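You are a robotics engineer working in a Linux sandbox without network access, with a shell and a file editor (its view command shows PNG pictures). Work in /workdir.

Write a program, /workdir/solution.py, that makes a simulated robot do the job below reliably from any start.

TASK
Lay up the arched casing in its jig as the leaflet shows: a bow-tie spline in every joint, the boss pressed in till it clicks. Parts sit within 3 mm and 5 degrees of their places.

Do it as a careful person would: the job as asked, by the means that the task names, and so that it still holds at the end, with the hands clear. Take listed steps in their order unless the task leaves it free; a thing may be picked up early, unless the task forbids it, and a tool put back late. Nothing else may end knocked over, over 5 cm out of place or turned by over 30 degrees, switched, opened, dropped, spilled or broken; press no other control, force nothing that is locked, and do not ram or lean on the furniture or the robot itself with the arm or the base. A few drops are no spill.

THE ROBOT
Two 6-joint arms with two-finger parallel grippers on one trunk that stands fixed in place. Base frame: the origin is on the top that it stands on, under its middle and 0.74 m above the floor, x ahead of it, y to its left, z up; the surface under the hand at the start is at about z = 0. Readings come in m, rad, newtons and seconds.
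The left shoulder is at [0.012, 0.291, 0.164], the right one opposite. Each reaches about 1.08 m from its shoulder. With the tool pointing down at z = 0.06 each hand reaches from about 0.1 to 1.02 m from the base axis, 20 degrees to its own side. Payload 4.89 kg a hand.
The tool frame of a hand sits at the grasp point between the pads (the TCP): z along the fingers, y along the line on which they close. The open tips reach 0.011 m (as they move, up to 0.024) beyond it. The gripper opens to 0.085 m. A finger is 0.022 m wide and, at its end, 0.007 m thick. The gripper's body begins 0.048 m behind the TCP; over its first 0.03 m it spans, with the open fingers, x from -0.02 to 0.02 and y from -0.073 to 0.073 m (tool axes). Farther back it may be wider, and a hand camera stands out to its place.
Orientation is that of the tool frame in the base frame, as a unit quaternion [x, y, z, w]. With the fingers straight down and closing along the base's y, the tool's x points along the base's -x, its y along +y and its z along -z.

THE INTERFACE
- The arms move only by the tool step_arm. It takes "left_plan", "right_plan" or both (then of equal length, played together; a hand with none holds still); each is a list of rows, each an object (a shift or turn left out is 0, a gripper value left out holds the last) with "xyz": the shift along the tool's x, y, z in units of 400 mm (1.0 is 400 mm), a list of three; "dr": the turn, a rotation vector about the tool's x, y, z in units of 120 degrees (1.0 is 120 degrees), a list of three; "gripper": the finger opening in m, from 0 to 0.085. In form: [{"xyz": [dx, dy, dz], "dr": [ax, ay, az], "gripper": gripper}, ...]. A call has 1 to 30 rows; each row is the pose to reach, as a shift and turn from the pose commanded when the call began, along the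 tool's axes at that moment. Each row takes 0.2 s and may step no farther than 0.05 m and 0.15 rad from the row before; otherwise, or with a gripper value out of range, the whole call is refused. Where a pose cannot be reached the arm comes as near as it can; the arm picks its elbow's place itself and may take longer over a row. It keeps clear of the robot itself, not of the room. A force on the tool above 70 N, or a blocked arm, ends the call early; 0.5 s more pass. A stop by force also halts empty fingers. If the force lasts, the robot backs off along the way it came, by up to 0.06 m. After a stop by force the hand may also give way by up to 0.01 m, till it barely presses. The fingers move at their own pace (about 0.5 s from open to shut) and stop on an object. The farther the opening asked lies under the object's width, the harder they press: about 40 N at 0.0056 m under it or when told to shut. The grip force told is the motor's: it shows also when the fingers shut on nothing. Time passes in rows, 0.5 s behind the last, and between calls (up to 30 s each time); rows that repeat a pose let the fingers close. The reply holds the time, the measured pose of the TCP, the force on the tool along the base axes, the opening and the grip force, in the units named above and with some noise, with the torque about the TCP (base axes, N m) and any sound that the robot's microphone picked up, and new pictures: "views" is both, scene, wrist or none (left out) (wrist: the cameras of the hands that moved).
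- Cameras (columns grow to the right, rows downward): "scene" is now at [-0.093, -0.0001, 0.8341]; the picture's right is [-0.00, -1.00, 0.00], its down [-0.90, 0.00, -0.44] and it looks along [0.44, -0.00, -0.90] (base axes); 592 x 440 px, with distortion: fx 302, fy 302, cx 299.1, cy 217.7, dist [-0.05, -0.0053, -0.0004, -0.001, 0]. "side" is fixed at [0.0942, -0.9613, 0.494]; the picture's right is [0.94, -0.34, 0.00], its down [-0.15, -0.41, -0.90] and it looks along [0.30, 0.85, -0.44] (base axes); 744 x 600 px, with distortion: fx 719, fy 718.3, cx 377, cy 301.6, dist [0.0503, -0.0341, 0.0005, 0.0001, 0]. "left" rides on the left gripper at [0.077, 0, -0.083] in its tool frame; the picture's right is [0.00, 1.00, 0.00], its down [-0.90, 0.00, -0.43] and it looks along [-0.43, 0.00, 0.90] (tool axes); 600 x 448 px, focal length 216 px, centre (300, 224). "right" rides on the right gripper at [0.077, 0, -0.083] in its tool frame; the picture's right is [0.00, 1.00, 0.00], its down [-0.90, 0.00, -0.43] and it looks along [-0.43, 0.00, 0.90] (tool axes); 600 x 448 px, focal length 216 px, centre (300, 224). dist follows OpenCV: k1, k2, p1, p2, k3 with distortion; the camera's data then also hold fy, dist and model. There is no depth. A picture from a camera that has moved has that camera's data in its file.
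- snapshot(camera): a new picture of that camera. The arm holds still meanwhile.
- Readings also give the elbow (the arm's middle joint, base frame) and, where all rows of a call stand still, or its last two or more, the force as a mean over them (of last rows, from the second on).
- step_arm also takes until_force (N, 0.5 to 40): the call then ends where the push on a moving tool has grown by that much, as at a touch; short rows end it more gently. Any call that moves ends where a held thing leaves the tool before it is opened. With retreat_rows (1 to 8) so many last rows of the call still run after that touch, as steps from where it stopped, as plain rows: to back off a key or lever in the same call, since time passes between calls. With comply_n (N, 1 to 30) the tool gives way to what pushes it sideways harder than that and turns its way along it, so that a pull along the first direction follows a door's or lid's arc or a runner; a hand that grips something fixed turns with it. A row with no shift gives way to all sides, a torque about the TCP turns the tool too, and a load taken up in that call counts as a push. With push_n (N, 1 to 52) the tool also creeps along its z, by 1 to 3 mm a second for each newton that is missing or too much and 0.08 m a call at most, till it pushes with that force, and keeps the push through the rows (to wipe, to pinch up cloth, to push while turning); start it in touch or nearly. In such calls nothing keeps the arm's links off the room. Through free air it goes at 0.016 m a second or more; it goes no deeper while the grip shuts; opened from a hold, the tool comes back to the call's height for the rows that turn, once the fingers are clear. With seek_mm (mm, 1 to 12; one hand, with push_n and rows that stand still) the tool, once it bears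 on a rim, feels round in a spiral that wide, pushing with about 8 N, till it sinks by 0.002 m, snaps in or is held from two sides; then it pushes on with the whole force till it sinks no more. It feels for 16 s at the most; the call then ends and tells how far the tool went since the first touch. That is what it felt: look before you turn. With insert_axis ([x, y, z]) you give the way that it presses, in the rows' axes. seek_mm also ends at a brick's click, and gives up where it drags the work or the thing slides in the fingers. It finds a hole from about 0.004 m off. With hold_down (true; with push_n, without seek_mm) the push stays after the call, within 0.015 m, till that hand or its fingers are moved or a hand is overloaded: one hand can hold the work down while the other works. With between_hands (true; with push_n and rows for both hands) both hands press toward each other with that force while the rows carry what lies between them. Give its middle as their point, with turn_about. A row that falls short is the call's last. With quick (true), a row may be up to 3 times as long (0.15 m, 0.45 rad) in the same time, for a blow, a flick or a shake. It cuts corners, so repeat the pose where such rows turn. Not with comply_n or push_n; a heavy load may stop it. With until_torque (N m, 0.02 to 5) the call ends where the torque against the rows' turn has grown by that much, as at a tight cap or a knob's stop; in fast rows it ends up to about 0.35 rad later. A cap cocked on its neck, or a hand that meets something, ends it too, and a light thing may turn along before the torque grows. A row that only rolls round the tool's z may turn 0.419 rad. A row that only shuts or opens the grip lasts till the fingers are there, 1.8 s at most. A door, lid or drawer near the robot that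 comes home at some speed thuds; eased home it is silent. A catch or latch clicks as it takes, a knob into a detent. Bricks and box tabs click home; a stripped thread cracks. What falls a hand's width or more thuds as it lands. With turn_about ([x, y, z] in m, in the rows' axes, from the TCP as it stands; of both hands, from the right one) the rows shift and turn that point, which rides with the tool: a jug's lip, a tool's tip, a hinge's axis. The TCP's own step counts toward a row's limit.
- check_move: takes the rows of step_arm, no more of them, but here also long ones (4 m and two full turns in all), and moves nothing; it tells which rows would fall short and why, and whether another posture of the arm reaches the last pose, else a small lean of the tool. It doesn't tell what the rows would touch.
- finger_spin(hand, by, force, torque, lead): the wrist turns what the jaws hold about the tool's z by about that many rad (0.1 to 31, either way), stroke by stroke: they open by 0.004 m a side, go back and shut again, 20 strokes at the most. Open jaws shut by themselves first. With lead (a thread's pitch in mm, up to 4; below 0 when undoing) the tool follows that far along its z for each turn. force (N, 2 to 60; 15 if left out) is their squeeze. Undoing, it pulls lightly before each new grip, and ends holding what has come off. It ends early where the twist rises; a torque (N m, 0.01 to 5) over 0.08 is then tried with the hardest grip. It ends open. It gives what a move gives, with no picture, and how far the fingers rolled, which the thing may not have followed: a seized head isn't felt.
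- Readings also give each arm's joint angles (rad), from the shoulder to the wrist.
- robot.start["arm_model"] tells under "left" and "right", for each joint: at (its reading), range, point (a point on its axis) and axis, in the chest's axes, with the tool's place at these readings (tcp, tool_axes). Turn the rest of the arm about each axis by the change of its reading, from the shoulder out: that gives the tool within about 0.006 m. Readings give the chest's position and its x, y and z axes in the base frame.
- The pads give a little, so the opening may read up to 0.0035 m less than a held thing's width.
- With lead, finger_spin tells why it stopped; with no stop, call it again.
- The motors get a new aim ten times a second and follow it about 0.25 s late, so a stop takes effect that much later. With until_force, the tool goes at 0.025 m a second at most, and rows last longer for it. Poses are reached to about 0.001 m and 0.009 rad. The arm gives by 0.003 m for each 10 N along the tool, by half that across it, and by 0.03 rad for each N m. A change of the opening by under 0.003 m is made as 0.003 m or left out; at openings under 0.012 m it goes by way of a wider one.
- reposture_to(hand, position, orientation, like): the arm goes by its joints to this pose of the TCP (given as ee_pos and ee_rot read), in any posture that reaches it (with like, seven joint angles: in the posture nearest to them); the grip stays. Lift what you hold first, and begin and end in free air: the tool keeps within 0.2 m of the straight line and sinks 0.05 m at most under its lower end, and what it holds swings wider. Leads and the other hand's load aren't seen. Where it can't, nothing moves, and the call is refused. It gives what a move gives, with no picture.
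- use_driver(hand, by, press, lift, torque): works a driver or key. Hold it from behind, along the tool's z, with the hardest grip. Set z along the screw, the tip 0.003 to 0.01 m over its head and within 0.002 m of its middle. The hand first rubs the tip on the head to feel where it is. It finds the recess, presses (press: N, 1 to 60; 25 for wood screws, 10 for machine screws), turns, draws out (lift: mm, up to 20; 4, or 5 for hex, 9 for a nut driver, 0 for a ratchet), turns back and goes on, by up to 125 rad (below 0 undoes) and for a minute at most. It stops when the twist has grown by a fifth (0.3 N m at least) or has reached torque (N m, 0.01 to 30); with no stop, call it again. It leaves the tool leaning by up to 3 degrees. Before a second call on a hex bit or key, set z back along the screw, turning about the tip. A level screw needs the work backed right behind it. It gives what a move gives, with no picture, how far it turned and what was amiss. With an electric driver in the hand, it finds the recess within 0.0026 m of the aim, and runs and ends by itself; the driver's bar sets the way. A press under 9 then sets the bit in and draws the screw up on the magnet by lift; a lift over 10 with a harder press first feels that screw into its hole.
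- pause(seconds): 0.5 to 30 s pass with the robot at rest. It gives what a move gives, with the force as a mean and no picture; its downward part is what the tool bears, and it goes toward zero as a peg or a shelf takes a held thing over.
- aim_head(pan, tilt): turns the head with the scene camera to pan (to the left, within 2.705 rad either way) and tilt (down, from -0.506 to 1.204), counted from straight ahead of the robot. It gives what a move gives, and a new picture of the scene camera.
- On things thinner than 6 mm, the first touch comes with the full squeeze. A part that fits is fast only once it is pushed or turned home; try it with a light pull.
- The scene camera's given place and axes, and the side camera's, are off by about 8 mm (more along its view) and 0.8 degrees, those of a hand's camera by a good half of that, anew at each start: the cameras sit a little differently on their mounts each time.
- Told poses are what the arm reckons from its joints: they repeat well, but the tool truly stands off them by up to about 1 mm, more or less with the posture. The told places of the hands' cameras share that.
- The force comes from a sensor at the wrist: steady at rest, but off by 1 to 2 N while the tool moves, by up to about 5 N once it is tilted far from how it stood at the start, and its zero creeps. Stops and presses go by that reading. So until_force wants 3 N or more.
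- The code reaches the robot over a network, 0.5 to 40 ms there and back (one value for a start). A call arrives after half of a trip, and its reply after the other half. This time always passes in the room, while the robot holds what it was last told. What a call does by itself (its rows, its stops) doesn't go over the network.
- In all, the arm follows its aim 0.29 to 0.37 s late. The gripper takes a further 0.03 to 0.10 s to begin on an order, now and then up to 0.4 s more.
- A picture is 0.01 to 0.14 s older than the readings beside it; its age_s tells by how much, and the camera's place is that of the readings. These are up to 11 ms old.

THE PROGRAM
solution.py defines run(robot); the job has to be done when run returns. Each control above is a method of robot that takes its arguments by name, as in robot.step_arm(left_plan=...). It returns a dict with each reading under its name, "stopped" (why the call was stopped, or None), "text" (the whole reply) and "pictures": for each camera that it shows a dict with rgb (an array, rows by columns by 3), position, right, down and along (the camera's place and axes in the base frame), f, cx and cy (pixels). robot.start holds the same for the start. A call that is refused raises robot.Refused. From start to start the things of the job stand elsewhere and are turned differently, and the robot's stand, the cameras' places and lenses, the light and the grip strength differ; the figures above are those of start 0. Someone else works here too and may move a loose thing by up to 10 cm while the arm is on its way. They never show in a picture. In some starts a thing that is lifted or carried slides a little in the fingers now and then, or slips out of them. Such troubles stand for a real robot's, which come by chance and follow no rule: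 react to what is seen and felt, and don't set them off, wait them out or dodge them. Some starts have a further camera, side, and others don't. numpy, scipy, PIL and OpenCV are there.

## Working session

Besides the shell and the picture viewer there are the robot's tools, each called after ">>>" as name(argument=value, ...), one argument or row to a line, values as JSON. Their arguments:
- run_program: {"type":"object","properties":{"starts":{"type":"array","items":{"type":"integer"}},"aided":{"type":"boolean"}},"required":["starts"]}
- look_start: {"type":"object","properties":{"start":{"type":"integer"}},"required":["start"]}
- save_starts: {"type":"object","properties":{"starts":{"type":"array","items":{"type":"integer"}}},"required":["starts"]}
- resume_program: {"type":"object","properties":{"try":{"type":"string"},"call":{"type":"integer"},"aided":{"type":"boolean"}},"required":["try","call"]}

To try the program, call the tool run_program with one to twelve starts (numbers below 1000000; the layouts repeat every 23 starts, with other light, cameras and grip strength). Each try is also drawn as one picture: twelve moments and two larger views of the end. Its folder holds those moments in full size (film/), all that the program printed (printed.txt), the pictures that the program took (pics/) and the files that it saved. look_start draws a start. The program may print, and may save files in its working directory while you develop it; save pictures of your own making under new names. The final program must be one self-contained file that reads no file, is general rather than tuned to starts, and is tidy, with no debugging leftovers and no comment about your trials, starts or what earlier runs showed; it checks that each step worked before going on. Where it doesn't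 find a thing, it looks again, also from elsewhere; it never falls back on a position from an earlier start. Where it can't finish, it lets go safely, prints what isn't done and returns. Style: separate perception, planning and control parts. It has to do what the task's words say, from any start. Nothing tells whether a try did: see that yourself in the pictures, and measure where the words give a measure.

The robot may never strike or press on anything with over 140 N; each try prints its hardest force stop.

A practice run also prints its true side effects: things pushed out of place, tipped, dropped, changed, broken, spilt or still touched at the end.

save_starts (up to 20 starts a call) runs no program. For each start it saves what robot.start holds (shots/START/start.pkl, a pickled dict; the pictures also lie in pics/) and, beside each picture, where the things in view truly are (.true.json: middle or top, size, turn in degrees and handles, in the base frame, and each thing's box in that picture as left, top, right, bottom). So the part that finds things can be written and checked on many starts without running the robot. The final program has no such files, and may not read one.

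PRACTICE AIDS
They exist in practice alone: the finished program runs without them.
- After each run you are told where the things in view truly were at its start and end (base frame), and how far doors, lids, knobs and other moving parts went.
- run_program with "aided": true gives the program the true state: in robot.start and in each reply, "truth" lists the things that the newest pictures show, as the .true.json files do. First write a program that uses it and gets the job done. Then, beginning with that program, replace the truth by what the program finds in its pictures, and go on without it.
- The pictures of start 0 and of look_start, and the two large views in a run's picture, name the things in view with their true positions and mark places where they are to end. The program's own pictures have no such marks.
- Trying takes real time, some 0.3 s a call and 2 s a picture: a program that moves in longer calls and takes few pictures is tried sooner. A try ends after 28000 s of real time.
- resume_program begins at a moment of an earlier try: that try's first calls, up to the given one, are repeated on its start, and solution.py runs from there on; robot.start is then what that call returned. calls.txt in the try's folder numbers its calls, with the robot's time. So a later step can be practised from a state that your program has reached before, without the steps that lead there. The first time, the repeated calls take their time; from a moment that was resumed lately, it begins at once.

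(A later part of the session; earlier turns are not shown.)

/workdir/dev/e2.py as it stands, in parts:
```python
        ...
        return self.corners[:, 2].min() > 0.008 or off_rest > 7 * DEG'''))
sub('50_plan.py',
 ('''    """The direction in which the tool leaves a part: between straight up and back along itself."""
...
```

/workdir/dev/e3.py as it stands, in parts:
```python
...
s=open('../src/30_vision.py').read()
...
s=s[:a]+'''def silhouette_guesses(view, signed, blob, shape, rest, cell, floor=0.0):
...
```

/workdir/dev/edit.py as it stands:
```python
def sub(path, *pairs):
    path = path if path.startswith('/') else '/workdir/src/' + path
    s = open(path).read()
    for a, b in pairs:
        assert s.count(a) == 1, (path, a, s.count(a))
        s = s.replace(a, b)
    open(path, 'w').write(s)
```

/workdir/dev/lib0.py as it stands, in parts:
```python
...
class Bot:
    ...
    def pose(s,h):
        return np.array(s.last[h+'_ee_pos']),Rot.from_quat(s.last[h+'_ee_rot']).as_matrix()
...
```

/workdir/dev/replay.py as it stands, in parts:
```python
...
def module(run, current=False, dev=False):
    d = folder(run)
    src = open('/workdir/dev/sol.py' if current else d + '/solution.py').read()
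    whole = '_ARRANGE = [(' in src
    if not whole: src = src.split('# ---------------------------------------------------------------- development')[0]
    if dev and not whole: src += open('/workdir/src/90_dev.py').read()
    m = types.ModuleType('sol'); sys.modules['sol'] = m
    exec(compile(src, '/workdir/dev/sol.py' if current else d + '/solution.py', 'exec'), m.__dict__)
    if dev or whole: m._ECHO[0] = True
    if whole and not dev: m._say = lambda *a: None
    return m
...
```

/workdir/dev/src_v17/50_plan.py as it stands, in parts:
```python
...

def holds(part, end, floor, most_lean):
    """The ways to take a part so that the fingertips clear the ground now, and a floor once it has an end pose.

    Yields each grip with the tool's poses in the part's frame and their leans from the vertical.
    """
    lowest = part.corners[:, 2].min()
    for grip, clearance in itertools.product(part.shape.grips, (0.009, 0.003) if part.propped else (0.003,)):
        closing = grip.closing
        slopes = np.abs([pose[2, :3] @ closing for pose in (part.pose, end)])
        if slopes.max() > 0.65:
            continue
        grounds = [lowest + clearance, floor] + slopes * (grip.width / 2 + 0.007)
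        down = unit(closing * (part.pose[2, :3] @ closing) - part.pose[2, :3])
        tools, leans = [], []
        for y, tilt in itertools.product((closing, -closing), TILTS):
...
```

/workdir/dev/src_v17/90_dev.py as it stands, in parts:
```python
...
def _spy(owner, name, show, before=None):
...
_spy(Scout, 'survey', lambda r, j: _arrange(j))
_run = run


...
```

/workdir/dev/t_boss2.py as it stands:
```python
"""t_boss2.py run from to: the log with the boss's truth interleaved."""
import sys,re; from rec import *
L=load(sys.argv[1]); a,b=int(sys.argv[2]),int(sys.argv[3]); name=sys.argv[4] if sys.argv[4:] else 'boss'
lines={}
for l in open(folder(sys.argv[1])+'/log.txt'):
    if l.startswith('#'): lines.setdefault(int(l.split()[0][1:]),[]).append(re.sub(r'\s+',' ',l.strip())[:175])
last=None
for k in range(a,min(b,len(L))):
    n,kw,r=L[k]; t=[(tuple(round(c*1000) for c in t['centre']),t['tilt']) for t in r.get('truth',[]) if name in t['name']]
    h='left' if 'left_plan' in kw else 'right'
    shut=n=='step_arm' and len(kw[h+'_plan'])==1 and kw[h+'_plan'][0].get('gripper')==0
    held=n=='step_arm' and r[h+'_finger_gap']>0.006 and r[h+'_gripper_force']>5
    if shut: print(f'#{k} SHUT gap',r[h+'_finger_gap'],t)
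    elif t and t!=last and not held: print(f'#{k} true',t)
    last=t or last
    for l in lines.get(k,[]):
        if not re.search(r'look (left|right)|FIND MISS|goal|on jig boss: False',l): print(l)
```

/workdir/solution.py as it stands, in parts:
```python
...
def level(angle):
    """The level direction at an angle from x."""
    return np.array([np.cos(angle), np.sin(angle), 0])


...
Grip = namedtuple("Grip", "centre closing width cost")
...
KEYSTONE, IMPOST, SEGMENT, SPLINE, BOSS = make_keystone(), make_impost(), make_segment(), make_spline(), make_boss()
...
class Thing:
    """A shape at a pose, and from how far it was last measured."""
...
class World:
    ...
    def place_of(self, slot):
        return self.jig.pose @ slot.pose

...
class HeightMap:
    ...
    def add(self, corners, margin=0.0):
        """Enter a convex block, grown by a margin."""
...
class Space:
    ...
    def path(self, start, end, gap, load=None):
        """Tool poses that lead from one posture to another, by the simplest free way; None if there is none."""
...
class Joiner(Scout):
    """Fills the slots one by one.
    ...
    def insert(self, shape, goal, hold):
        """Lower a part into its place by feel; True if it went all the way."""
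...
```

>>> run_program(
  starts=[20,21,22,23,24,25,26,27,28,33,34,37],
  aided=true,
)

```text
start 20: the program ran to its end; ended at 1144 s after 622 calls; force stops 0; side effects: none; picture: runs/026_start20/film.png
truly, at the start (base frame, m): tapered keystone middle [0.575, -0.234, 0.015], turned -45.0 degrees; reeded impost block middle [0.45, -0.254, 0.011], turned 83.0 degrees; reeded impost block middle [0.413, -0.432, 0.011], turned 86.0 degrees; curved casing segment middle [0.084, 0.228, 0.011], turned -146.0 degrees; curved casing segment middle [0.271, 0.439, 0.011], turned 155.0 degrees; curved casing segment middle [0.426, 0.369, 0.011], turned 131.0 degrees; curved casing segment middle [0.595, 0.419, 0.011], turned -139.0 degrees; bow-tie spline middle [0.383, -0.186, 0.012], turned 137.0 degrees; bow-tie spline middle [0.57, -0.357, 0.012], turned -53.0 degrees; bow-tie spline middle [0.306, -0.288, 0.012], turned -64.0 degrees; bow-tie spline middle [0.447, -0.181, 0.012], turned -100.0 degrees; bow-tie spline middle [0.103, -0.102, 0.012], turned -111.0 degrees; bow-tie spline middle [0.318, -0.368, 0.012], turned 136.0 degrees; round walnut boss middle [0.244, -0.322, 0.01], turned -154.0 degrees; leaflet middle [0.63, 0.077, 0.133], turned -89.0 degrees
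truly, at the end (base frame, m): tapered keystone middle [0.422, 0.071, 0.033], turned -90.0 degrees; reeded impost block middle [0.232, -0.084, 0.029], turned -90.0 degrees; reeded impost block middle [0.231, 0.224, 0.029], turned -90.0 degrees; curved casing segment middle [0.308, -0.071, 0.029], turned -160.0 degrees; curved casing segment middle [0.387, 0.144, 0.029], turned -60.0 degrees; curved casing segment middle [0.387, -0.003, 0.029], turned -119.0 degrees; curved casing segment middle [0.307, 0.211, 0.029], turned -20.0 degrees; bow-tie spline middle [0.356, 0.188, 0.042], turned 50.0 degrees; bow-tie spline middle [0.256, 0.224, 0.042], turned -90.0 degrees; bow-tie spline middle [0.408, 0.046, 0.042], turned 171.0 degrees; bow-tie spline middle [0.257, -0.084, 0.042], turned 90.0 degrees; bow-tie spline middle [0.356, -0.047, 0.042], turned 130.0 degrees; bow-tie spline middle [0.408, 0.095, 0.042], turned 9.0 degrees; round walnut boss middle [0.445, 0.071, 0.05], turned -136.0 degrees
The casing is laid up, and the boss is home.
622 calls 1345 s real 185 s cpu #75 slip; SAB; #131 slip; #224 there is no room for the fingers; #234 slip; SAB; #318 slip; SAB; #421 slip; SAB; #456 slip; #461 there is no room for the fingers; SAB; #486 slip; #493 there is no room for the fingers; #496 there is no room for the fingers; SAB; #519 slip; #538 slip; SAB; #563 slip

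start 21: the program ran to its end; ended at 722 s after 420 calls; force stops 0; side effects: none; picture: runs/026_start21/film.png
truly, at the start (base frame, m): tapered keystone middle [0.604, -0.362, 0.015], turned 165.0 degrees; reeded impost block middle [0.453, -0.508, 0.011], turned -173.0 degrees; reeded impost block middle [0.448, -0.402, 0.011], turned -120.0 degrees; curved casing segment middle [0.122, 0.147, 0.011], turned -97.0 degrees; curved casing segment middle [0.2, 0.358, 0.011], turned -130.0 degrees; curved casing segment middle [0.515, 0.266, 0.011], turned -166.0 degrees; curved casing segment middle [0.425, 0.428, 0.011], turned 82.0 degrees; bow-tie spline middle [0.29, -0.34, 0.012], turned -24.0 degrees; bow-tie spline middle [0.183, -0.467, 0.012], turned 120.0 degrees; bow-tie spline middle [0.366, -0.333, 0.012], turned 57.0 degrees; bow-tie spline middle [0.392, -0.572, 0.012], turned -76.0 degrees; bow-tie spline middle [0.137, -0.563, 0.012], turned 6.0 degrees; bow-tie spline middle [0.43, -0.326, 0.012], turned 115.0 degrees; round walnut boss middle [0.378, -0.473, 0.01], turned 174.0 degrees; glued panel middle [0.4, -0.88, 0.07], turned 0.0 degrees; leaflet middle [0.605, -0.054, 0.133], turned -93.0 degrees
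truly, at the end (base frame, m): tapered keystone middle [0.422, -0.03, 0.033], turned -90.0 degrees; reeded impost block middle [0.232, 0.124, 0.029], turned -90.0 degrees; reeded impost block middle [0.232, -0.184, 0.029], turned -90.0 degrees; curved casing segment middle [0.308, -0.171, 0.029], turned -160.0 degrees; curved casing segment middle [0.387, 0.044, 0.029], turned -61.0 degrees; curved casing segment middle [0.387, -0.103, 0.029], turned -119.0 degrees; curved casing segment middle [0.307, 0.111, 0.029], turned -20.0 degrees; bow-tie spline middle [0.256, 0.124, 0.042], turned -90.0 degrees; bow-tie spline middle [0.356, 0.088, 0.042], turned 50.0 degrees; bow-tie spline middle [0.356, -0.147, 0.042], turned -49.0 degrees; bow-tie spline middle [0.408, -0.054, 0.042], turned 171.0 degrees; bow-tie spline middle [0.408, -0.005, 0.042], turned -171.0 degrees; bow-tie spline middle [0.256, -0.184, 0.042], turned -90.0 degrees; round walnut boss middle [0.445, -0.03, 0.05], turned 83.0 degrees
The casing is laid up, and the boss is home.
420 calls 718 s real 58 s cpu SAB; #122 slip; #153 the fingers met something; SAB; #302 the hand cannot get there

start 22: the program ran to its end; ended at 728 s after 407 calls; force stops 0; side effects: none; picture: runs/026_start22/film.png
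truly, at the start (base frame, m): tapered keystone middle [0.5, -0.176, 0.015], turned 61.0 degrees; reeded impost block middle [0.029, -0.299, 0.011], turned 60.0 degrees; reeded impost block middle [0.303, -0.373, 0.011], turned 105.0 degrees; curved casing segment middle [0.225, 0.417, 0.011], turned -89.0 degrees; curved casing segment middle [0.101, 0.606, 0.011], turned -160.0 degrees; curved casing segment middle [0.499, 0.399, 0.011], turned -17.0 degrees; curved casing segment middle [0.462, 0.553, 0.011], turned -91.0 degrees; bow-tie spline middle [-0.008, -0.164, 0.012], turned -34.0 degrees; bow-tie spline middle [0.077, 0.083, 0.012], turned -47.0 degrees; bow-tie spline middle [0.227, -0.165, 0.012], turned -72.0 degrees; bow-tie spline middle [0.099, -0.244, 0.012], turned -18.0 degrees; bow-tie spline middle [0.275, -0.285, 0.012], turned 121.0 degrees; bow-tie spline middle [0.295, -0.205, 0.012], turned 30.0 degrees; round walnut boss middle [0.407, -0.295, 0.01], turned -169.0 degrees; leaflet middle [0.58, 0.124, 0.133], turned -88.0 degrees
truly, at the end (base frame, m): tapered keystone middle [0.372, 0.12, 0.033], turned -90.0 degrees; reeded impost block middle [0.182, 0.274, 0.029], turned -90.0 degrees; reeded impost block middle [0.182, -0.034, 0.029], turned -90.0 degrees; curved casing segment middle [0.258, 0.26, 0.029], turned -20.0 degrees; curved casing segment middle [0.337, 0.193, 0.029], turned -61.0 degrees; curved casing segment middle [0.337, 0.047, 0.029], turned -119.0 degrees; curved casing segment middle [0.259, -0.021, 0.029], turned -160.0 degrees; bow-tie spline middle [0.358, 0.144, 0.042], turned -171.0 degrees; bow-tie spline middle [0.307, 0.237, 0.042], turned -130.0 degrees; bow-tie spline middle [0.207, -0.034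, 0.042], turned 90.0 degrees; bow-tie spline middle [0.206, 0.273, 0.042], turned -90.0 degrees; bow-tie spline middle [0.358, 0.096, 0.042], turned -9.0 degrees; bow-tie spline middle [0.307, 0.003, 0.042], turned -49.0 degrees; round walnut boss middle [0.395, 0.12, 0.05], turned 78.0 degrees
The casing is laid up, and the boss is home.
407 calls 769 s real 55 s cpu SAB; #155 slip; SAB; #345 slip

start 23: the program ran to its end; ended at 1135 s after 606 calls; force stops 0; side effects: none; picture: runs/026_start23/film.png
truly, at the start (base frame, m): tapered keystone middle [0.394, -0.335, 0.015], turned -139.0 degrees; reeded impost block middle [0.351, -0.441, 0.011], turned 156.0 degrees; reeded impost block middle [0.162, -0.324, 0.011], turned 111.0 degrees; curved casing segment middle [0.345, 0.271, 0.011], turned 92.0 degrees; curved casing segment middle [0.471, 0.465, 0.011], turned -11.0 degrees; curved casing segment middle [0.471, 0.293, 0.011], turned 173.0 degrees; curved casing segment middle [0.192, 0.336, 0.011], turned -93.0 degrees; bow-tie spline middle [0.143, -0.252, 0.012], turned 169.0 degrees; bow-tie spline middle [0.272, -0.307, 0.012], turned -74.0 degrees; bow-tie spline middle [0.476, -0.314, 0.012], turned -161.0 degrees; bow-tie spline middle [0.212, -0.44, 0.012], turned -169.0 degrees; bow-tie spline middle [0.45, -0.45, 0.012], turned 144.0 degrees; bow-tie spline middle [0.522, -0.493, 0.012], turned 175.0 degrees; round walnut boss middle [0.404, -0.531, 0.01], turned 137.0 degrees; leaflet middle [0.632, -0.045, 0.133], turned -89.0 degrees; glued panel middle [0.4, -0.88, 0.07], turned 0.0 degrees
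truly, at the end (base frame, m): tapered keystone middle [0.422, -0.03, 0.033], turned -90.0 degrees; reeded impost block middle [0.232, -0.184, 0.029], turned -90.0 degrees; reeded impost block middle [0.232, 0.124, 0.029], turned -90.0 degrees; curved casing segment middle [0.307, -0.171, 0.029], turned -160.0 degrees; curved casing segment middle [0.308, 0.111, 0.029], turned -20.0 degrees; curved casing segment middle [0.387, -0.104, 0.029], turned -120.0 degrees; curved casing segment middle [0.387, 0.044, 0.029], turned -61.0 degrees; bow-tie spline middle [0.408, -0.006, 0.042], turned -171.0 degrees; bow-tie spline middle [0.256, 0.123, 0.042], turned -90.0 degrees; bow-tie spline middle [0.256, -0.185, 0.042], turned 90.0 degrees; bow-tie spline middle [0.356, 0.087, 0.042], turned 50.0 degrees; bow-tie spline middle [0.356, -0.148, 0.042], turned 130.0 degrees; bow-tie spline middle [0.408, -0.054, 0.042], turned 171.0 degrees; round walnut boss middle [0.445, -0.03, 0.05], turned 169.0 degrees
The casing is laid up, and the boss is home.
606 calls 1238 s real 132 s cpu #39 a part is not where it was; #83 slip; #192 the part does not go in; SAB; #252 slip; SAB; #263 slip; SAB; #329 slip; SAB; #352 slip; SAB; #405 slip; SAB; #485 slip; SAB; #512 slip

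start 24: the program ran to its end; ended at 601 s after 362 calls; force stops 0; side effects: none; picture: runs/026_start24/film.png
truly, at the start (base frame, m): tapered keystone middle [0.004, -0.264, 0.015], turned -56.0 degrees; reeded impost block middle [0.376, -0.469, 0.011], turned 126.0 degrees; reeded impost block middle [0.507, -0.454, 0.011], turned -120.0 degrees; curved casing segment middle [0.12, 0.055, 0.011], turned -83.0 degrees; curved casing segment middle [0.194, 0.305, 0.011], turned 106.0 degrees; curved casing segment middle [0.245, 0.167, 0.011], turned 5.0 degrees; curved casing segment middle [0.39, 0.262, 0.011], turned -58.0 degrees; bow-tie spline middle [0.209, -0.456, 0.012], turned -164.0 degrees; bow-tie spline middle [0.264, -0.426, 0.012], turned -174.0 degrees; bow-tie spline middle [0.268, -0.595, 0.012], turned 85.0 degrees; bow-tie spline middle [0.12, -0.109, 0.012], turned -160.0 degrees; bow-tie spline middle [0.485, -0.552, 0.012], turned 26.0 degrees; bow-tie spline middle [0.529, -0.379, 0.012], turned -29.0 degrees; round walnut boss middle [0.191, -0.551, 0.01], turned -152.0 degrees; glued panel middle [0.4, -0.98, 0.07], turned 0.0 degrees; leaflet middle [0.628, -0.114, 0.133], turned -92.0 degrees
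truly, at the end (base frame, m): tapered keystone middle [0.422, -0.129, 0.033], turned -90.0 degrees; reeded impost block middle [0.233, -0.284, 0.029], turned -90.0 degrees; reeded impost block middle [0.232, 0.024, 0.029], turned -90.0 degrees; curved casing segment middle [0.387, -0.056, 0.029], turned -60.0 degrees; curved casing segment middle [0.307, 0.011, 0.029], turned -20.0 degrees; curved casing segment middle [0.309, -0.27, 0.029], turned -160.0 degrees; curved casing segment middle [0.388, -0.203, 0.029], turned -119.0 degrees; bow-tie spline middle [0.409, -0.105, 0.042], turned -171.0 degrees; bow-tie spline middle [0.355, -0.012, 0.042], turned -130.0 degrees; bow-tie spline middle [0.357, -0.247, 0.042], turned -49.0 degrees; bow-tie spline middle [0.257, -0.284, 0.042], turned 90.0 degrees; bow-tie spline middle [0.409, -0.153, 0.042], turned -8.0 degrees; bow-tie spline middle [0.256, 0.024, 0.042], turned -90.0 degrees; round walnut boss middle [0.446, -0.129, 0.05], turned 108.0 degrees
The casing is laid up, and the boss is home.
362 calls 555 s real 33 s cpu #156 there is no room for the fingers

start 25: the program ran to its end; ended at 635 s after 373 calls; force stops 0; side effects: none; picture: runs/026_start25/film.png
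truly, at the start (base frame, m): tapered keystone middle [0.37, -0.366, 0.015], turned 174.0 degrees; reeded impost block middle [0.235, -0.228, 0.011], turned -164.0 degrees; reeded impost block middle [0.502, -0.221, 0.011], turned 51.0 degrees; curved casing segment middle [0.095, 0.203, 0.011], turned 56.0 degrees; curved casing segment middle [0.192, 0.45, 0.011], turned -86.0 degrees; curved casing segment middle [0.385, 0.375, 0.011], turned -3.0 degrees; curved casing segment middle [0.416, 0.568, 0.011], turned 72.0 degrees; bow-tie spline middle [0.223, -0.47, 0.012], turned -54.0 degrees; bow-tie spline middle [0.391, -0.196, 0.012], turned 79.0 degrees; bow-tie spline middle [0.151, -0.284, 0.012], turned -23.0 degrees; bow-tie spline middle [0.394, -0.286, 0.012], turned -38.0 degrees; bow-tie spline middle [0.114, -0.104, 0.012], turned -1.0 degrees; bow-tie spline middle [0.587, -0.28, 0.012], turned 99.0 degrees; round walnut boss middle [0.163, -0.02, 0.01], turned 32.0 degrees; leaflet middle [0.61, 0.091, 0.133], turned -89.0 degrees
truly, at the end (base frame, m): tapered keystone middle [0.422, 0.069, 0.033], turned -90.0 degrees; reeded impost block middle [0.231, 0.224, 0.029], turned -90.0 degrees; reeded impost block middle [0.232, -0.084, 0.029], turned -90.0 degrees; curved casing segment middle [0.308, -0.071, 0.029], turned -160.0 degrees; curved casing segment middle [0.387, 0.144, 0.029], turned -61.0 degrees; curved casing segment middle [0.387, -0.004, 0.029], turned -119.0 degrees; curved casing segment middle [0.308, 0.211, 0.029], turned -20.0 degrees; bow-tie spline middle [0.408, 0.094, 0.042], turned 9.0 degrees; bow-tie spline middle [0.256, -0.084, 0.042], turned -90.0 degrees; bow-tie spline middle [0.256, 0.224, 0.042], turned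 -90.0 degrees; bow-tie spline middle [0.409, 0.046, 0.042], turned 171.0 degrees; bow-tie spline middle [0.356, -0.047, 0.042], turned -50.0 degrees; bow-tie spline middle [0.356, 0.188, 0.042], turned 49.0 degrees; round walnut boss middle [0.445, 0.069, 0.05], turned -78.0 degrees
The casing is laid up, and the boss is home.
373 calls 619 s real 43 s cpu SAB; #181 slip

start 26: the program ran to its end; ended at 608 s after 366 calls; force stops 0; side effects: none; picture: runs/026_start26/film.png
truly, at the start (base frame, m): tapered keystone middle [0.223, -0.397, 0.015], turned -180.0 degrees; reeded impost block middle [0.41, -0.287, 0.011], turned -70.0 degrees; reeded impost block middle [0.55, -0.247, 0.011], turned 107.0 degrees; curved casing segment middle [0.256, 0.36, 0.011], turned -5.0 degrees; curved casing segment middle [0.207, 0.486, 0.011], turned 71.0 degrees; curved casing segment middle [0.392, 0.355, 0.011], turned -90.0 degrees; curved casing segment middle [0.539, 0.481, 0.011], turned 133.0 degrees; bow-tie spline middle [0.15, 0.052, 0.012], turned -173.0 degrees; bow-tie spline middle [0.072, -0.125, 0.012], turned 138.0 degrees; bow-tie spline middle [0.144, -0.202, 0.012], turned 61.0 degrees; bow-tie spline middle [0.22, -0.327, 0.012], turned 93.0 degrees; bow-tie spline middle [0.445, -0.41, 0.012], turned -29.0 degrees; bow-tie spline middle [0.349, -0.188, 0.012], turned 27.0 degrees; round walnut boss middle [0.31, -0.271, 0.01], turned -114.0 degrees; leaflet middle [0.632, 0.121, 0.133], turned -89.0 degrees
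truly, at the end (base frame, m): tapered keystone middle [0.422, 0.07, 0.033], turned -90.0 degrees; reeded impost block middle [0.232, -0.084, 0.029], turned -90.0 degrees; reeded impost block middle [0.232, 0.224, 0.029], turned -90.0 degrees; curved casing segment middle [0.308, -0.071, 0.029], turned -160.0 degrees; curved casing segment middle [0.387, 0.143, 0.029], turned -61.0 degrees; curved casing segment middle [0.387, -0.004, 0.029], turned -119.0 degrees; curved casing segment middle [0.308, 0.21, 0.029], turned -20.0 degrees; bow-tie spline middle [0.257, -0.085, 0.042], turned 90.0 degrees; bow-tie spline middle [0.408, 0.045, 0.042], turned -9.0 degrees; bow-tie spline middle [0.356, -0.047, 0.042], turned -49.0 degrees; bow-tie spline middle [0.256, 0.223, 0.042], turned 90.0 degrees; bow-tie spline middle [0.408, 0.094, 0.042], turned 9.0 degrees; bow-tie spline middle [0.356, 0.187, 0.042], turned -131.0 degrees; round walnut boss middle [0.445, 0.07, 0.05], turned 154.0 degrees
The casing is laid up, and the boss is home.
366 calls 580 s real 41 s cpu SAB; #66 slip; SAB; #215 slip

start 27: the program ran to its end; ended at 820 s after 451 calls; force stops 0; side effects: none; picture: runs/026_start27/film.png
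truly, at the start (base frame, m): tapered keystone middle [0.391, -0.399, 0.015], turned 71.0 degrees; reeded impost block middle [0.523, -0.464, 0.011], turned -107.0 degrees; reeded impost block middle [0.487, -0.573, 0.011], turned 97.0 degrees; curved casing segment middle [0.361, 0.146, 0.011], turned 0.0 degrees; curved casing segment middle [0.202, 0.214, 0.011], turned -38.0 degrees; curved casing segment middle [0.585, 0.146, 0.011], turned -6.0 degrees; curved casing segment middle [0.441, 0.321, 0.011], turned 33.0 degrees; bow-tie spline middle [0.284, -0.406, 0.012], turned 40.0 degrees; bow-tie spline middle [0.264, -0.543, 0.012], turned -49.0 degrees; bow-tie spline middle [0.424, -0.521, 0.012], turned -34.0 degrees; bow-tie spline middle [0.135, -0.528, 0.012], turned -26.0 degrees; bow-tie spline middle [0.065, -0.257, 0.012], turned -147.0 degrees; bow-tie spline middle [0.286, -0.608, 0.012], turned 22.0 degrees; round walnut boss middle [0.155, -0.271, 0.01], turned 108.0 degrees; glued panel middle [0.4, -0.98, 0.07], turned 0.0 degrees; leaflet middle [0.608, -0.171, 0.133], turned -92.0 degrees
truly, at the end (base frame, m): tapered keystone middle [0.422, -0.13, 0.033], turned -90.0 degrees; reeded impost block middle [0.232, 0.024, 0.029], turned -90.0 degrees; reeded impost block middle [0.232, -0.284, 0.029], turned -90.0 degrees; curved casing segment middle [0.308, -0.271, 0.029], turned -160.0 degrees; curved casing segment middle [0.387, -0.204, 0.029], turned -119.0 degrees; curved casing segment middle [0.387, -0.056, 0.029], turned -61.0 degrees; curved casing segment middle [0.308, 0.011, 0.029], turned -20.0 degrees; bow-tie spline middle [0.256, -0.285, 0.042], turned 90.0 degrees; bow-tie spline middle [0.408, -0.154, 0.042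], turned 171.0 degrees; bow-tie spline middle [0.408, -0.106, 0.042], turned 9.0 degrees; bow-tie spline middle [0.357, -0.012, 0.042], turned -130.0 degrees; bow-tie spline middle [0.256, 0.024, 0.042], turned -90.0 degrees; bow-tie spline middle [0.356, -0.247, 0.042], turned -49.0 degrees; round walnut boss middle [0.445, -0.13, 0.05], turned 128.0 degrees
The casing is laid up, and the boss is home.
451 calls 838 s real 77 s cpu SAB; #225 slip; #335 there is no room for the fingers; SAB; #403 slip; SAB; #415 slip

start 28: the program ran to its end; ended at 1087 s after 590 calls; force stops 0; side effects: none; picture: runs/026_start28/film.png
truly, at the start (base frame, m): tapered keystone middle [0.474, -0.372, 0.015], turned 31.0 degrees; reeded impost block middle [0.12, -0.287, 0.011], turned -153.0 degrees; reeded impost block middle [0.211, -0.477, 0.011], turned -1.0 degrees; curved casing segment middle [0.333, 0.236, 0.011], turned -56.0 degrees; curved casing segment middle [0.19, 0.384, 0.011], turned -87.0 degrees; curved casing segment middle [0.561, 0.283, 0.011], turned 22.0 degrees; curved casing segment middle [0.393, 0.46, 0.011], turned -172.0 degrees; bow-tie spline middle [0.316, -0.27, 0.012], turned -50.0 degrees; bow-tie spline middle [0.216, -0.563, 0.012], turned 159.0 degrees; bow-tie spline middle [0.254, -0.282, 0.012], turned -17.0 degrees; bow-tie spline middle [0.357, -0.373, 0.012], turned 170.0 degrees; bow-tie spline middle [0.101, -0.13, 0.012], turned -144.0 degrees; bow-tie spline middle [0.486, -0.276, 0.012], turned 79.0 degrees; round walnut boss middle [0.442, -0.579, 0.01], turned -66.0 degrees; leaflet middle [0.62, -0.027, 0.133], turned -89.0 degrees
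truly, at the end (base frame, m): tapered keystone middle [0.422, -0.03, 0.033], turned -90.0 degrees; reeded impost block middle [0.232, -0.184, 0.029], turned -90.0 degrees; reeded impost block middle [0.232, 0.124, 0.029], turned -90.0 degrees; curved casing segment middle [0.308, -0.171, 0.029], turned -160.0 degrees; curved casing segment middle [0.387, 0.043, 0.029], turned -61.0 degrees; curved casing segment middle [0.308, 0.111, 0.029], turned -20.0 degrees; curved casing segment middle [0.387, -0.104, 0.029], turned -119.0 degrees; bow-tie spline middle [0.356, 0.087, 0.042], turned 50.0 degrees; bow-tie spline middle [0.256, 0.124, 0.042], turned -89.0 degrees; bow-tie spline middle [0.408, -0.054, 0.042], turned -9.0 degrees; bow-tie spline middle [0.356, -0.147, 0.042], turned -49.0 degrees; bow-tie spline middle [0.408, -0.006, 0.042], turned -170.0 degrees; bow-tie spline middle [0.257, -0.184, 0.042], turned -90.0 degrees; round walnut boss middle [0.445, -0.03, 0.05], turned -156.0 degrees
The casing is laid up, and the boss is home.
590 calls 1179 s real 117 s cpu #39 a part is not where it was; #165 the fingers met something; #168 the hand cannot get there; SAB; #232 slip; SAB; #251 slip; #286 a part is not where it was; SAB; #296 slip; SAB; #308 slip; SAB; #347 slip; #362 there is no room for the fingers; SAB; #374 slip; #404 a part is not where it was; SAB; #413 slip

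start 33: the program ran to its end; ended at 1096 s after 561 calls; force stops 0; side effects: none; picture: runs/026_start33/film.png
truly, at the start (base frame, m): tapered keystone middle [0.017, -0.151, 0.015], turned -64.0 degrees; reeded impost block middle [0.463, -0.252, 0.011], turned -24.0 degrees; reeded impost block middle [0.141, -0.289, 0.011], turned -112.0 degrees; curved casing segment middle [0.259, 0.4, 0.011], turned 15.0 degrees; curved casing segment middle [0.367, 0.571, 0.011], turned 0.0 degrees; curved casing segment middle [0.585, 0.325, 0.011], turned 171.0 degrees; curved casing segment middle [0.51, 0.43, 0.011], turned -13.0 degrees; bow-tie spline middle [0.367, -0.324, 0.012], turned -82.0 degrees; bow-tie spline middle [0.376, -0.191, 0.012], turned -61.0 degrees; bow-tie spline middle [0.229, -0.216, 0.012], turned -55.0 degrees; bow-tie spline middle [0.124, -0.117, 0.012], turned -6.0 degrees; bow-tie spline middle [0.245, -0.363, 0.012], turned -159.0 degrees; bow-tie spline middle [0.196, -0.431, 0.012], turned -156.0 degrees; round walnut boss middle [0.271, -0.425, 0.01], turned 39.0 degrees; leaflet middle [0.609, 0.037, 0.133], turned -90.0 degrees
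truly, at the end (base frame, m): tapered keystone middle [0.422, 0.069, 0.033], turned -90.0 degrees; reeded impost block middle [0.231, -0.084, 0.029], turned -90.0 degrees; reeded impost block middle [0.233, 0.224, 0.029], turned -90.0 degrees; curved casing segment middle [0.309, 0.21, 0.029], turned -21.0 degrees; curved casing segment middle [0.387, -0.004, 0.029], turned -119.0 degrees; curved casing segment middle [0.388, 0.143, 0.029], turned -61.0 degrees; curved casing segment middle [0.308, -0.071, 0.029], turned -159.0 degrees; bow-tie spline middle [0.257, 0.224, 0.042], turned -90.0 degrees; bow-tie spline middle [0.255, -0.084, 0.042], turned 90.0 degrees; bow-tie spline middle [0.356, -0.047, 0.042], turned 130.0 degrees; bow-tie spline middle [0.408, 0.045, 0.042], turned -10.0 degrees; bow-tie spline middle [0.357, 0.186, 0.042], turned -130.0 degrees; bow-tie spline middle [0.409, 0.094, 0.042], turned 9.0 degrees; round walnut boss middle [0.498, 0.034, 0.011], turned -35.0 degrees
Stopped: at the boss, no boss can be reached.
Not done: boss.
561 calls 1203 s real 119 s cpu #147 the fingers met something; SAB; #263 slip; SAB; #420 slip; #432 there is no room for the fingers; #434 no boss can be reached; #443 the fingers did not shut on the part; SAB; #457 slip; #493 the hand cannot get there; SAB; #523 slip; #528 no boss can be reached; #530 no boss can be reached; #532 no boss can be reached; #535 no boss can be reached; #538 no boss can be reached; #541 no boss can

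start 34: the program ran to its end; ended at 815 s after 455 calls; force stops 0; side effects: none; picture: runs/026_start34/film.png
truly, at the start (base frame, m): tapered keystone middle [0.434, -0.467, 0.015], turned -150.0 degrees; reeded impost block middle [0.652, -0.363, 0.011], turned -67.0 degrees; reeded impost block middle [0.323, -0.557, 0.011], turned 47.0 degrees; curved casing segment middle [0.149, 0.178, 0.011], turned 66.0 degrees; curved casing segment middle [0.189, 0.362, 0.011], turned -87.0 degrees; curved casing segment middle [0.421, 0.277, 0.011], turned 176.0 degrees; curved casing segment middle [0.454, 0.454, 0.011], turned 47.0 degrees; bow-tie spline middle [0.39, -0.324, 0.012], turned 120.0 degrees; bow-tie spline middle [0.132, -0.008, 0.012], turned 113.0 degrees; bow-tie spline middle [0.524, -0.317, 0.012], turned -130.0 degrees; bow-tie spline middle [0.357, -0.396, 0.012], turned 178.0 degrees; bow-tie spline middle [0.195, -0.501, 0.012], turned -122.0 degrees; bow-tie spline middle [0.27, -0.373, 0.012], turned 80.0 degrees; round walnut boss middle [0.176, -0.37, 0.01], turned -140.0 degrees; leaflet middle [0.615, -0.04, 0.133], turned -84.0 degrees
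truly, at the end (base frame, m): tapered keystone middle [0.422, -0.03, 0.033], turned -90.0 degrees; reeded impost block middle [0.232, -0.184, 0.029], turned -90.0 degrees; reeded impost block middle [0.231, 0.124, 0.029], turned -90.0 degrees; curved casing segment middle [0.307, 0.111, 0.029], turned -20.0 degrees; curved casing segment middle [0.387, 0.043, 0.029], turned -61.0 degrees; curved casing segment middle [0.308, -0.171, 0.029], turned -160.0 degrees; curved casing segment middle [0.387, -0.104, 0.029], turned -119.0 degrees; bow-tie spline middle [0.256, -0.184, 0.042], turned -90.0 degrees; bow-tie spline middle [0.255, 0.124, 0.042], turned 90.0 degrees; bow-tie spline middle [0.408, -0.055, 0.042], turned 170.0 degrees; bow-tie spline middle [0.356, -0.147, 0.042], turned 130.0 degrees; bow-tie spline middle [0.408, -0.006, 0.042], turned -171.0 degrees; bow-tie spline middle [0.355, 0.087, 0.042], turned 50.0 degrees; round walnut boss middle [0.445, -0.03, 0.05], turned -50.0 degrees
The casing is laid up, and the boss is home.
455 calls 771 s real 63 s cpu #115 there is no room for the fingers; #128 slip; SAB; #295 slip; SAB; #385 slip; #393 a part is not where it was

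start 37: the program ran to its end; ended at 1025 s after 570 calls; force stops 0; side effects: none; picture: runs/026_start37/film.png
truly, at the start (base frame, m): tapered keystone middle [0.103, -0.068, 0.015], turned 68.0 degrees; reeded impost block middle [0.206, -0.351, 0.011], turned 79.0 degrees; reeded impost block middle [0.612, -0.386, 0.011], turned 45.0 degrees; curved casing segment middle [0.518, 0.475, 0.011], turned 149.0 degrees; curved casing segment middle [0.217, 0.42, 0.011], turned -180.0 degrees; curved casing segment middle [0.422, 0.358, 0.011], turned -8.0 degrees; curved casing segment middle [0.243, 0.58, 0.011], turned 18.0 degrees; bow-tie spline middle [0.105, -0.195, 0.012], turned 93.0 degrees; bow-tie spline middle [0.255, -0.15, 0.012], turned -90.0 degrees; bow-tie spline middle [0.458, -0.204, 0.012], turned 143.0 degrees; bow-tie spline middle [0.519, -0.158, 0.012], turned 23.0 degrees; bow-tie spline middle [0.284, -0.321, 0.012], turned 102.0 degrees; bow-tie spline middle [0.417, -0.28, 0.012], turned 54.0 degrees; round walnut boss middle [0.372, -0.399, 0.01], turned 136.0 degrees; leaflet middle [0.619, 0.104, 0.133], turned -93.0 degrees
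truly, at the end (base frame, m): tapered keystone middle [0.422, 0.069, 0.033], turned -90.0 degrees; reeded impost block middle [0.232, 0.224, 0.029], turned -90.0 degrees; reeded impost block middle [0.232, -0.084, 0.029], turned -90.0 degrees; curved casing segment middle [0.308, 0.211, 0.029], turned -20.0 degrees; curved casing segment middle [0.387, -0.004, 0.029], turned -119.0 degrees; curved casing segment middle [0.307, -0.071, 0.029], turned -160.0 degrees; curved casing segment middle [0.387, 0.143, 0.029], turned -61.0 degrees; bow-tie spline middle [0.355, -0.048, 0.042], turned -49.0 degrees; bow-tie spline middle [0.408, 0.094, 0.042], turned -170.0 degrees; bow-tie spline middle [0.408, 0.045, 0.042], turned -10.0 degrees; bow-tie spline middle [0.255, -0.085, 0.042], turned 90.0 degrees; bow-tie spline middle [0.356, 0.187, 0.042], turned 49.0 degrees; bow-tie spline middle [0.256, 0.224, 0.042], turned 90.0 degrees; round walnut boss middle [0.445, 0.069, 0.05], turned 71.0 degrees
The casing is laid up, and the boss is home.
570 calls 1121 s real 117 s cpu #48 slip; SAB; #204 slip; SAB; #217 slip; #232 slip; SAB; #338 slip; SAB; #396 slip; #497 slip
```

```bash
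cd /workdir/dev; python t_boss2.py 26:33 415 562 | cut -c1-170 | grep -v "set down\|TOUCH" | head -40; python - <<'P'
from edit import sub
sub('50_plan.py',
("""def holds(part, end, floor, most_lean):
""", """def grips_on(part):
    \"\"\"A part's grips; as a last resort a small fallen one is taken from any side, since the fingers square it up.\"\"\"
    shape = part.shape
    if part.upright or shape not in (SPLINE, BOSS):
        return shape.grips
    closings = [level(angle) @ part.pose[:3, :3] for angle in np.arange(6) * np.pi / 6]
    return shape.grips + [Grip(shape.centre, closing, np.ptp(shape.corners @ closing), 25) for closing in closings]


def holds(part, end, floor, most_lean):
"""),
("itertools.product(part.shape.grips, (0.009", "itertools.product(grips_on(part), (0.009"))
P
cd ..; ./build.sh; awk 'length>120' solution.py; cd dev; sed -e 's/^cases=.*/cases=[(10,(.498,.034),r,y) for r in (1,2) for y in (-35,0,55,90,125,180,-100)]+[(10,(.495,.034),3,0)]/' t_boss3.py > /tmp/t_boss4.py; cp /tmp/t_boss4.py t_boss4.py; python t_boss4.py 0 0 | cut -c1-200
```

```text
#415 true [((271, -425, 10), 0)]
#417 SHUT gap 0.0279 [((271, -425, 10), 1)]
#419 true [((378, -95, 38), 90)]
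#419 SABOTAGE
#420 SETBACK a part slipped out of the fingers
#424 on jig boss: (368.3,-95.1,39.8 yaw-90.2 tilt89.3)
#424 SHIFT boss (368.3,-95.1,39.8 yaw-90.2 tilt89.3) right w0.027 cost 11.8 lean 33 -> (381.4,-210.1,0.0 yaw29.8 tilt0.0)
#432 SETBACK there is no room for the fingers
#434 SETBACK no boss can be reached
#434 SHIFT boss (367.7,-96.0,40.9 yaw-89.7 tilt91.7) right w0.027 cost 12.0 lean 33 -> (381.4,-210.1,0.0 yaw30.3 tilt0.0)
#440 SHUT gap 0.0 [((358, -97, 34), 0)]
#443 SETBACK the fingers did not shut on the part
#447 on jig boss: (358.5,-99.6,24.0 yaw144.6 tilt8.3)
#447 SEAT boss (358.5,-99.6,24.0 yaw144.6 tilt8.3) right w0.027 cost 0.8 lean 4 -> (445.2,68.8,43.0 yaw-90.1 tilt0.0)
#453 SHUT gap 0.0276 [((358, -97, 35), 3)]
#455 true [((423, -76, 34), 180)]
#455 SABOTAGE
#457 SETBACK a part slipped out of the fingers
#480 on jig boss: (423.8,-76.6,44.4 yaw48.3 tilt178.5)
#480 SHIFT boss (423.8,-76.6,44.4 yaw48.3 tilt178.5) right w0.027 cost 34.7 lean 20 -> (352.0,-208.2,18.3 yaw78.3 tilt104.0)
#490 SHUT gap 0.0279 [((422, -77, 34), 179)]
#493 check_move {} ["right hand would fall short: row 2 (row 2: the arm would meet the robot's body; short by 0.026 m and 0.0 rad; no clear posture reaches the last pose 
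#493 SETBACK the hand cannot get there
#498 true [((459, -279, 14), 90)]
#500 SHIFT boss (451.5,-271.9,13.9 yaw46.2 tilt90.0) right w0.027 cost 5.7 lean 38 -> (481.4,-300.1,0.0 yaw46.2 tilt0.0)
#506 SHUT gap 0.0276 [((458, -279, 14), 90)]
#512 true [((481, -300, 10), 0)]
#514 SEAT boss (481.2,-300.6,-0.0 yaw46.0 tilt0.0) right w0.027 cost 0.0 lean 0 -> (445.2,68.8,43.0 yaw-60.1 tilt0.0)
#520 SHUT gap 0.0276 [((481, -300, 10), 2)]
#522 true [((498, 34, 11), 46)]
#522 SABOTAGE
#523 SETBACK a part slipped out of the fingers
#528 SETBACK no boss can be reached
#530 SETBACK no boss can be reached
#532 SETBACK no boss can be reached
#535 SETBACK no boss can be reached
#538 SETBACK no boss can be reached
#541 SETBACK no boss can be reached
#544 SETBACK no boss can be reached
#547 SETBACK no boss can be reached
10 [0.498 0.034] y0 0.07 rest1 7s shiftr w29 0/0 t46 c39 | shiftr w27 20/26 t0 c3 | seatr w27 0/0 t0 c0
10 [0.498 0.034] y0 0.07 rest1 7s shiftr w28 0/0 t46 c39 | shiftr w27 20/26 t0 c3 | seatr w27 0/0 t0 c0
10 [0.498 0.034] y0 0.07 rest1 7s shiftr w30 0/0 t46 c39 | shiftr w27 20/26 t0 c3 | seatr w27 0/0 t0 c0
10 [0.498 0.034] y0 0.07 rest1 6s shiftr w27 0/0 t46 c18 | shiftr w27 29/22 t0 c3 | seatr w27 0/0 t0 c0
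10 [0.498 0.034] y0 0.07 rest1 6s shiftr w30 0/0 t46 c39 | shiftr w27 23/32 t0 c4 | seatr w27 0/0 t0 c0
10 [0.498 0.034] y0 0.07 rest1 6s shiftr w28 0/0 t46 c39 | shiftr w27 20/26 t0 c3 | seatr w27 0/0 t0 c0
10 [0.498 0.034] y0 0.07 rest1 4s shiftr w27 10/36 t0 c10 | seatr w27 0/0 t0 c0
10 [0.498 0.034] y0 0.07 rest2 8s shiftr w28 0/0 t90 c51 | shiftr w27 38/52 t0 c6 | seatr w27 0/0 t0 c0
10 [0.498 0.034] y0 0.07 rest2 10s shiftr w20 0/0 t90 c26 | shiftr w27 38/52 t0 c6 | seatr w27 0/0 t0 c0
10 [0.498 0.034] y0 0.07 rest2 9s shiftr w29 0/0 t90 c51 | shiftr w27 38/52 t0 c6 | seatr w27 0/0 t0 c0
10 [0.498 0.034] y0 0.07 rest2 11s shiftr w28 0/0 t90 c51 | shiftr w27 10/34 t46 c16 | shiftr w27 20/26 t0 c3 | seatr w27 0/0 t0 c0
10 [0.498 0.034] y0 0.07 rest2 10s shiftr w29 0/0 t90 c51 | shiftr w27 10/34 t46 c16 | shiftr w27 20/26 t0 c3 | seatr w27 0/0 t0 c0
10 [0.498 0.034] y0 0.07 rest2 9s shiftr w20 0/0 t90 c26 | shiftr w27 30/60 t0 c7 | seatr w27 0/0 t0 c0
10 [0.498 0.034] y0 0.07 rest2 8s shiftr w29 20/25 t46 c42 | shiftr w27 20/26 t0 c3 | seatr w27 0/0 t0 c0
10 [0.495 0.034] y0 0.07 rest3 10s shiftr w27 0/0 t180 c49 | shiftr w27 20/56 t104 c34 | shiftr w27 38/52 t0 c6 | seatr w27 0/0 t0 c0
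```

```bash
cd /workdir; python - <<'P'
import sys; sys.path.insert(0,'dev')
from edit import sub
sub('90_dev.py',("_run = run\n","""_RESUME = 0
if _RESUME:
    def _prefill(r, w, *a):
        for sl in w.slots[:_RESUME]: sl.part = Thing(sl.shape, w.place_of(sl))
        w.upset.add(w.slots[_RESUME].shape)
    _spy(World, '__init__', _prefill)
    _fill = Joiner.fill
    Joiner.fill = lambda j, s: None if s.part else _fill(j, s)
_run = run
"""))
P
./build.sh dev; sed -i 's/^_RESUME = 0/_RESUME = 13/' solution.py; sed -n 520,530p runs/026_start33/calls.txt | cut -c1-120
```

```text
520 963.0 s step_arm
521 964.6 s step_arm
522 969.7 s step_arm
523 971.1 s step_arm
524 973.6 s step_arm
525 973.7 s snapshot
526 979.3 s step_arm
527 983.9 s step_arm
528 984.0 s snapshot
529 988.2 s step_arm
530 988.2 s snapshot
```

>>> resume_program(
  try="026_start33",
  call=524,
  aided=true,
)

```text
start 33: the program ran to its end; ended at 974 s after 0 calls; force stops 0; side effects: none; picture: runs/027_start33/film.png
truly, at the start (base frame, m): tapered keystone middle [0.017, -0.151, 0.015], turned -64.0 degrees; reeded impost block middle [0.463, -0.252, 0.011], turned -24.0 degrees; reeded impost block middle [0.141, -0.289, 0.011], turned -112.0 degrees; curved casing segment middle [0.259, 0.4, 0.011], turned 15.0 degrees; curved casing segment middle [0.367, 0.571, 0.011], turned 0.0 degrees; curved casing segment middle [0.585, 0.325, 0.011], turned 171.0 degrees; curved casing segment middle [0.51, 0.43, 0.011], turned -13.0 degrees; bow-tie spline middle [0.367, -0.324, 0.012], turned -82.0 degrees; bow-tie spline middle [0.376, -0.191, 0.012], turned -61.0 degrees; bow-tie spline middle [0.229, -0.216, 0.012], turned -55.0 degrees; bow-tie spline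 middle [0.124, -0.117, 0.012], turned -6.0 degrees; bow-tie spline middle [0.245, -0.363, 0.012], turned -159.0 degrees; bow-tie spline middle [0.196, -0.431, 0.012], turned -156.0 degrees; round walnut boss middle [0.271, -0.425, 0.01], turned 39.0 degrees; leaflet middle [0.609, 0.037, 0.133], turned -90.0 degrees
truly, at the end (base frame, m): tapered keystone middle [0.422, 0.069, 0.033], turned -90.0 degrees; reeded impost block middle [0.231, -0.084, 0.029], turned -90.0 degrees; reeded impost block middle [0.233, 0.224, 0.029], turned -90.0 degrees; curved casing segment middle [0.309, 0.21, 0.029], turned -21.0 degrees; curved casing segment middle [0.387, -0.004, 0.029], turned -119.0 degrees; curved casing segment middle [0.388, 0.143, 0.029], turned -61.0 degrees; curved casing segment middle [0.308, -0.071, 0.029], turned -159.0 degrees; bow-tie spline middle [0.257, 0.224, 0.042], turned -90.0 degrees; bow-tie spline middle [0.255, -0.084, 0.042], turned 90.0 degrees; bow-tie spline middle [0.356, -0.047, 0.042], turned 130.0 degrees; bow-tie spline middle [0.408, 0.045, 0.042], turned -10.0 degrees; bow-tie spline middle [0.357, 0.186, 0.042], turned -130.0 degrees; bow-tie spline middle [0.409, 0.094, 0.042], turned 9.0 degrees; round walnut boss middle [0.498, 0.034, 0.011], turned -35.0 degrees; leaflet middle [0.609, 0.037, 0.133], turned -90.0 degrees
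Traceback (most recent call last):
  File "solution.py", line 2352, in run
    _run(_Rec(robot))
         ~~~~^^^^^^^
  File "solution.py", line 2234, in __init__
    s.rng = np.random.default_rng(int(r.start['pictures']['scene']['rgb'].sum()))
                                      ~~~~~~~~~~~~~~~~~~~^^^^^^^^^
KeyError: 'scene'

0 calls 0 s real 1 s cpu
```

```bash
cd /workdir; sed -i "s/s.rng = np.random.default_rng(int(r.start\['pictures'\]\['scene'\]\['rgb'\].sum()))/s.rng = np.random.default_rng(sum(int(p['rgb'].sum()) for p in (r.start.get('pictures') or {}).values()))/" src/90_dev.py; ./build.sh dev; sed -i 's/^_RESUME = 0/_RESUME = 13/' solution.py; grep -n "s.rng =" solution.py
```

```text
2234:        s.rng = np.random.default_rng(sum(int(p['rgb'].sum()) for p in (r.start.get('pictures') or {}).values()))
```

>>> resume_program(
  try="026_start33",
  call=524,
  aided=true,
)

```text
start 33: the program ran to its end; ended at 1375 s after 147 calls; force stops 0; side effects: none; picture: runs/028_start33/film.png
truly, at the start (base frame, m): tapered keystone middle [0.017, -0.151, 0.015], turned -64.0 degrees; reeded impost block middle [0.463, -0.252, 0.011], turned -24.0 degrees; reeded impost block middle [0.141, -0.289, 0.011], turned -112.0 degrees; curved casing segment middle [0.259, 0.4, 0.011], turned 15.0 degrees; curved casing segment middle [0.367, 0.571, 0.011], turned 0.0 degrees; curved casing segment middle [0.585, 0.325, 0.011], turned 171.0 degrees; curved casing segment middle [0.51, 0.43, 0.011], turned -13.0 degrees; bow-tie spline middle [0.367, -0.324, 0.012], turned -82.0 degrees; bow-tie spline middle [0.376, -0.191, 0.012], turned -61.0 degrees; bow-tie spline middle [0.229, -0.216, 0.012], turned -55.0 degrees; bow-tie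 spline middle [0.124, -0.117, 0.012], turned -6.0 degrees; bow-tie spline middle [0.245, -0.363, 0.012], turned -159.0 degrees; bow-tie spline middle [0.196, -0.431, 0.012], turned -156.0 degrees; round walnut boss middle [0.271, -0.425, 0.01], turned 39.0 degrees; leaflet middle [0.609, 0.037, 0.133], turned -90.0 degrees
truly, at the end (base frame, m): tapered keystone middle [0.422, 0.069, 0.033], turned -90.0 degrees; reeded impost block middle [0.231, -0.084, 0.029], turned -90.0 degrees; reeded impost block middle [0.233, 0.224, 0.029], turned -90.0 degrees; curved casing segment middle [0.309, 0.21, 0.029], turned -21.0 degrees; curved casing segment middle [0.387, -0.004, 0.029], turned -119.0 degrees; curved casing segment middle [0.388, 0.143, 0.029], turned -61.0 degrees; curved casing segment middle [0.308, -0.071, 0.029], turned -159.0 degrees; bow-tie spline middle [0.257, 0.224, 0.042], turned -90.0 degrees; bow-tie spline middle [0.255, -0.084, 0.042], turned 90.0 degrees; bow-tie spline middle [0.356, -0.047, 0.042], turned 130.0 degrees; bow-tie spline middle [0.408, 0.045, 0.042], turned -10.0 degrees; bow-tie spline middle [0.357, 0.186, 0.042], turned -130.0 degrees; bow-tie spline middle [0.409, 0.094, 0.042], turned 9.0 degrees; round walnut boss middle [0.498, 0.034, 0.011], turned -35.0 degrees
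Stopped: at the boss, no boss can be reached.
Not done: boss.
147 calls 468 s real 59 s cpu #94 no boss can be reached; #96 no boss can be reached; #98 no boss can be reached; #100 no boss can be reached; #104 no boss can be reached; #108 no boss can be reached; #112 no boss can be reached; #116 no boss can be reached; #118 no boss can be reached; #120 no boss can be reached; #122 no boss can be reached; #124 no boss can be reached; #126 no boss can be reached; #128 no boss can be reache
```

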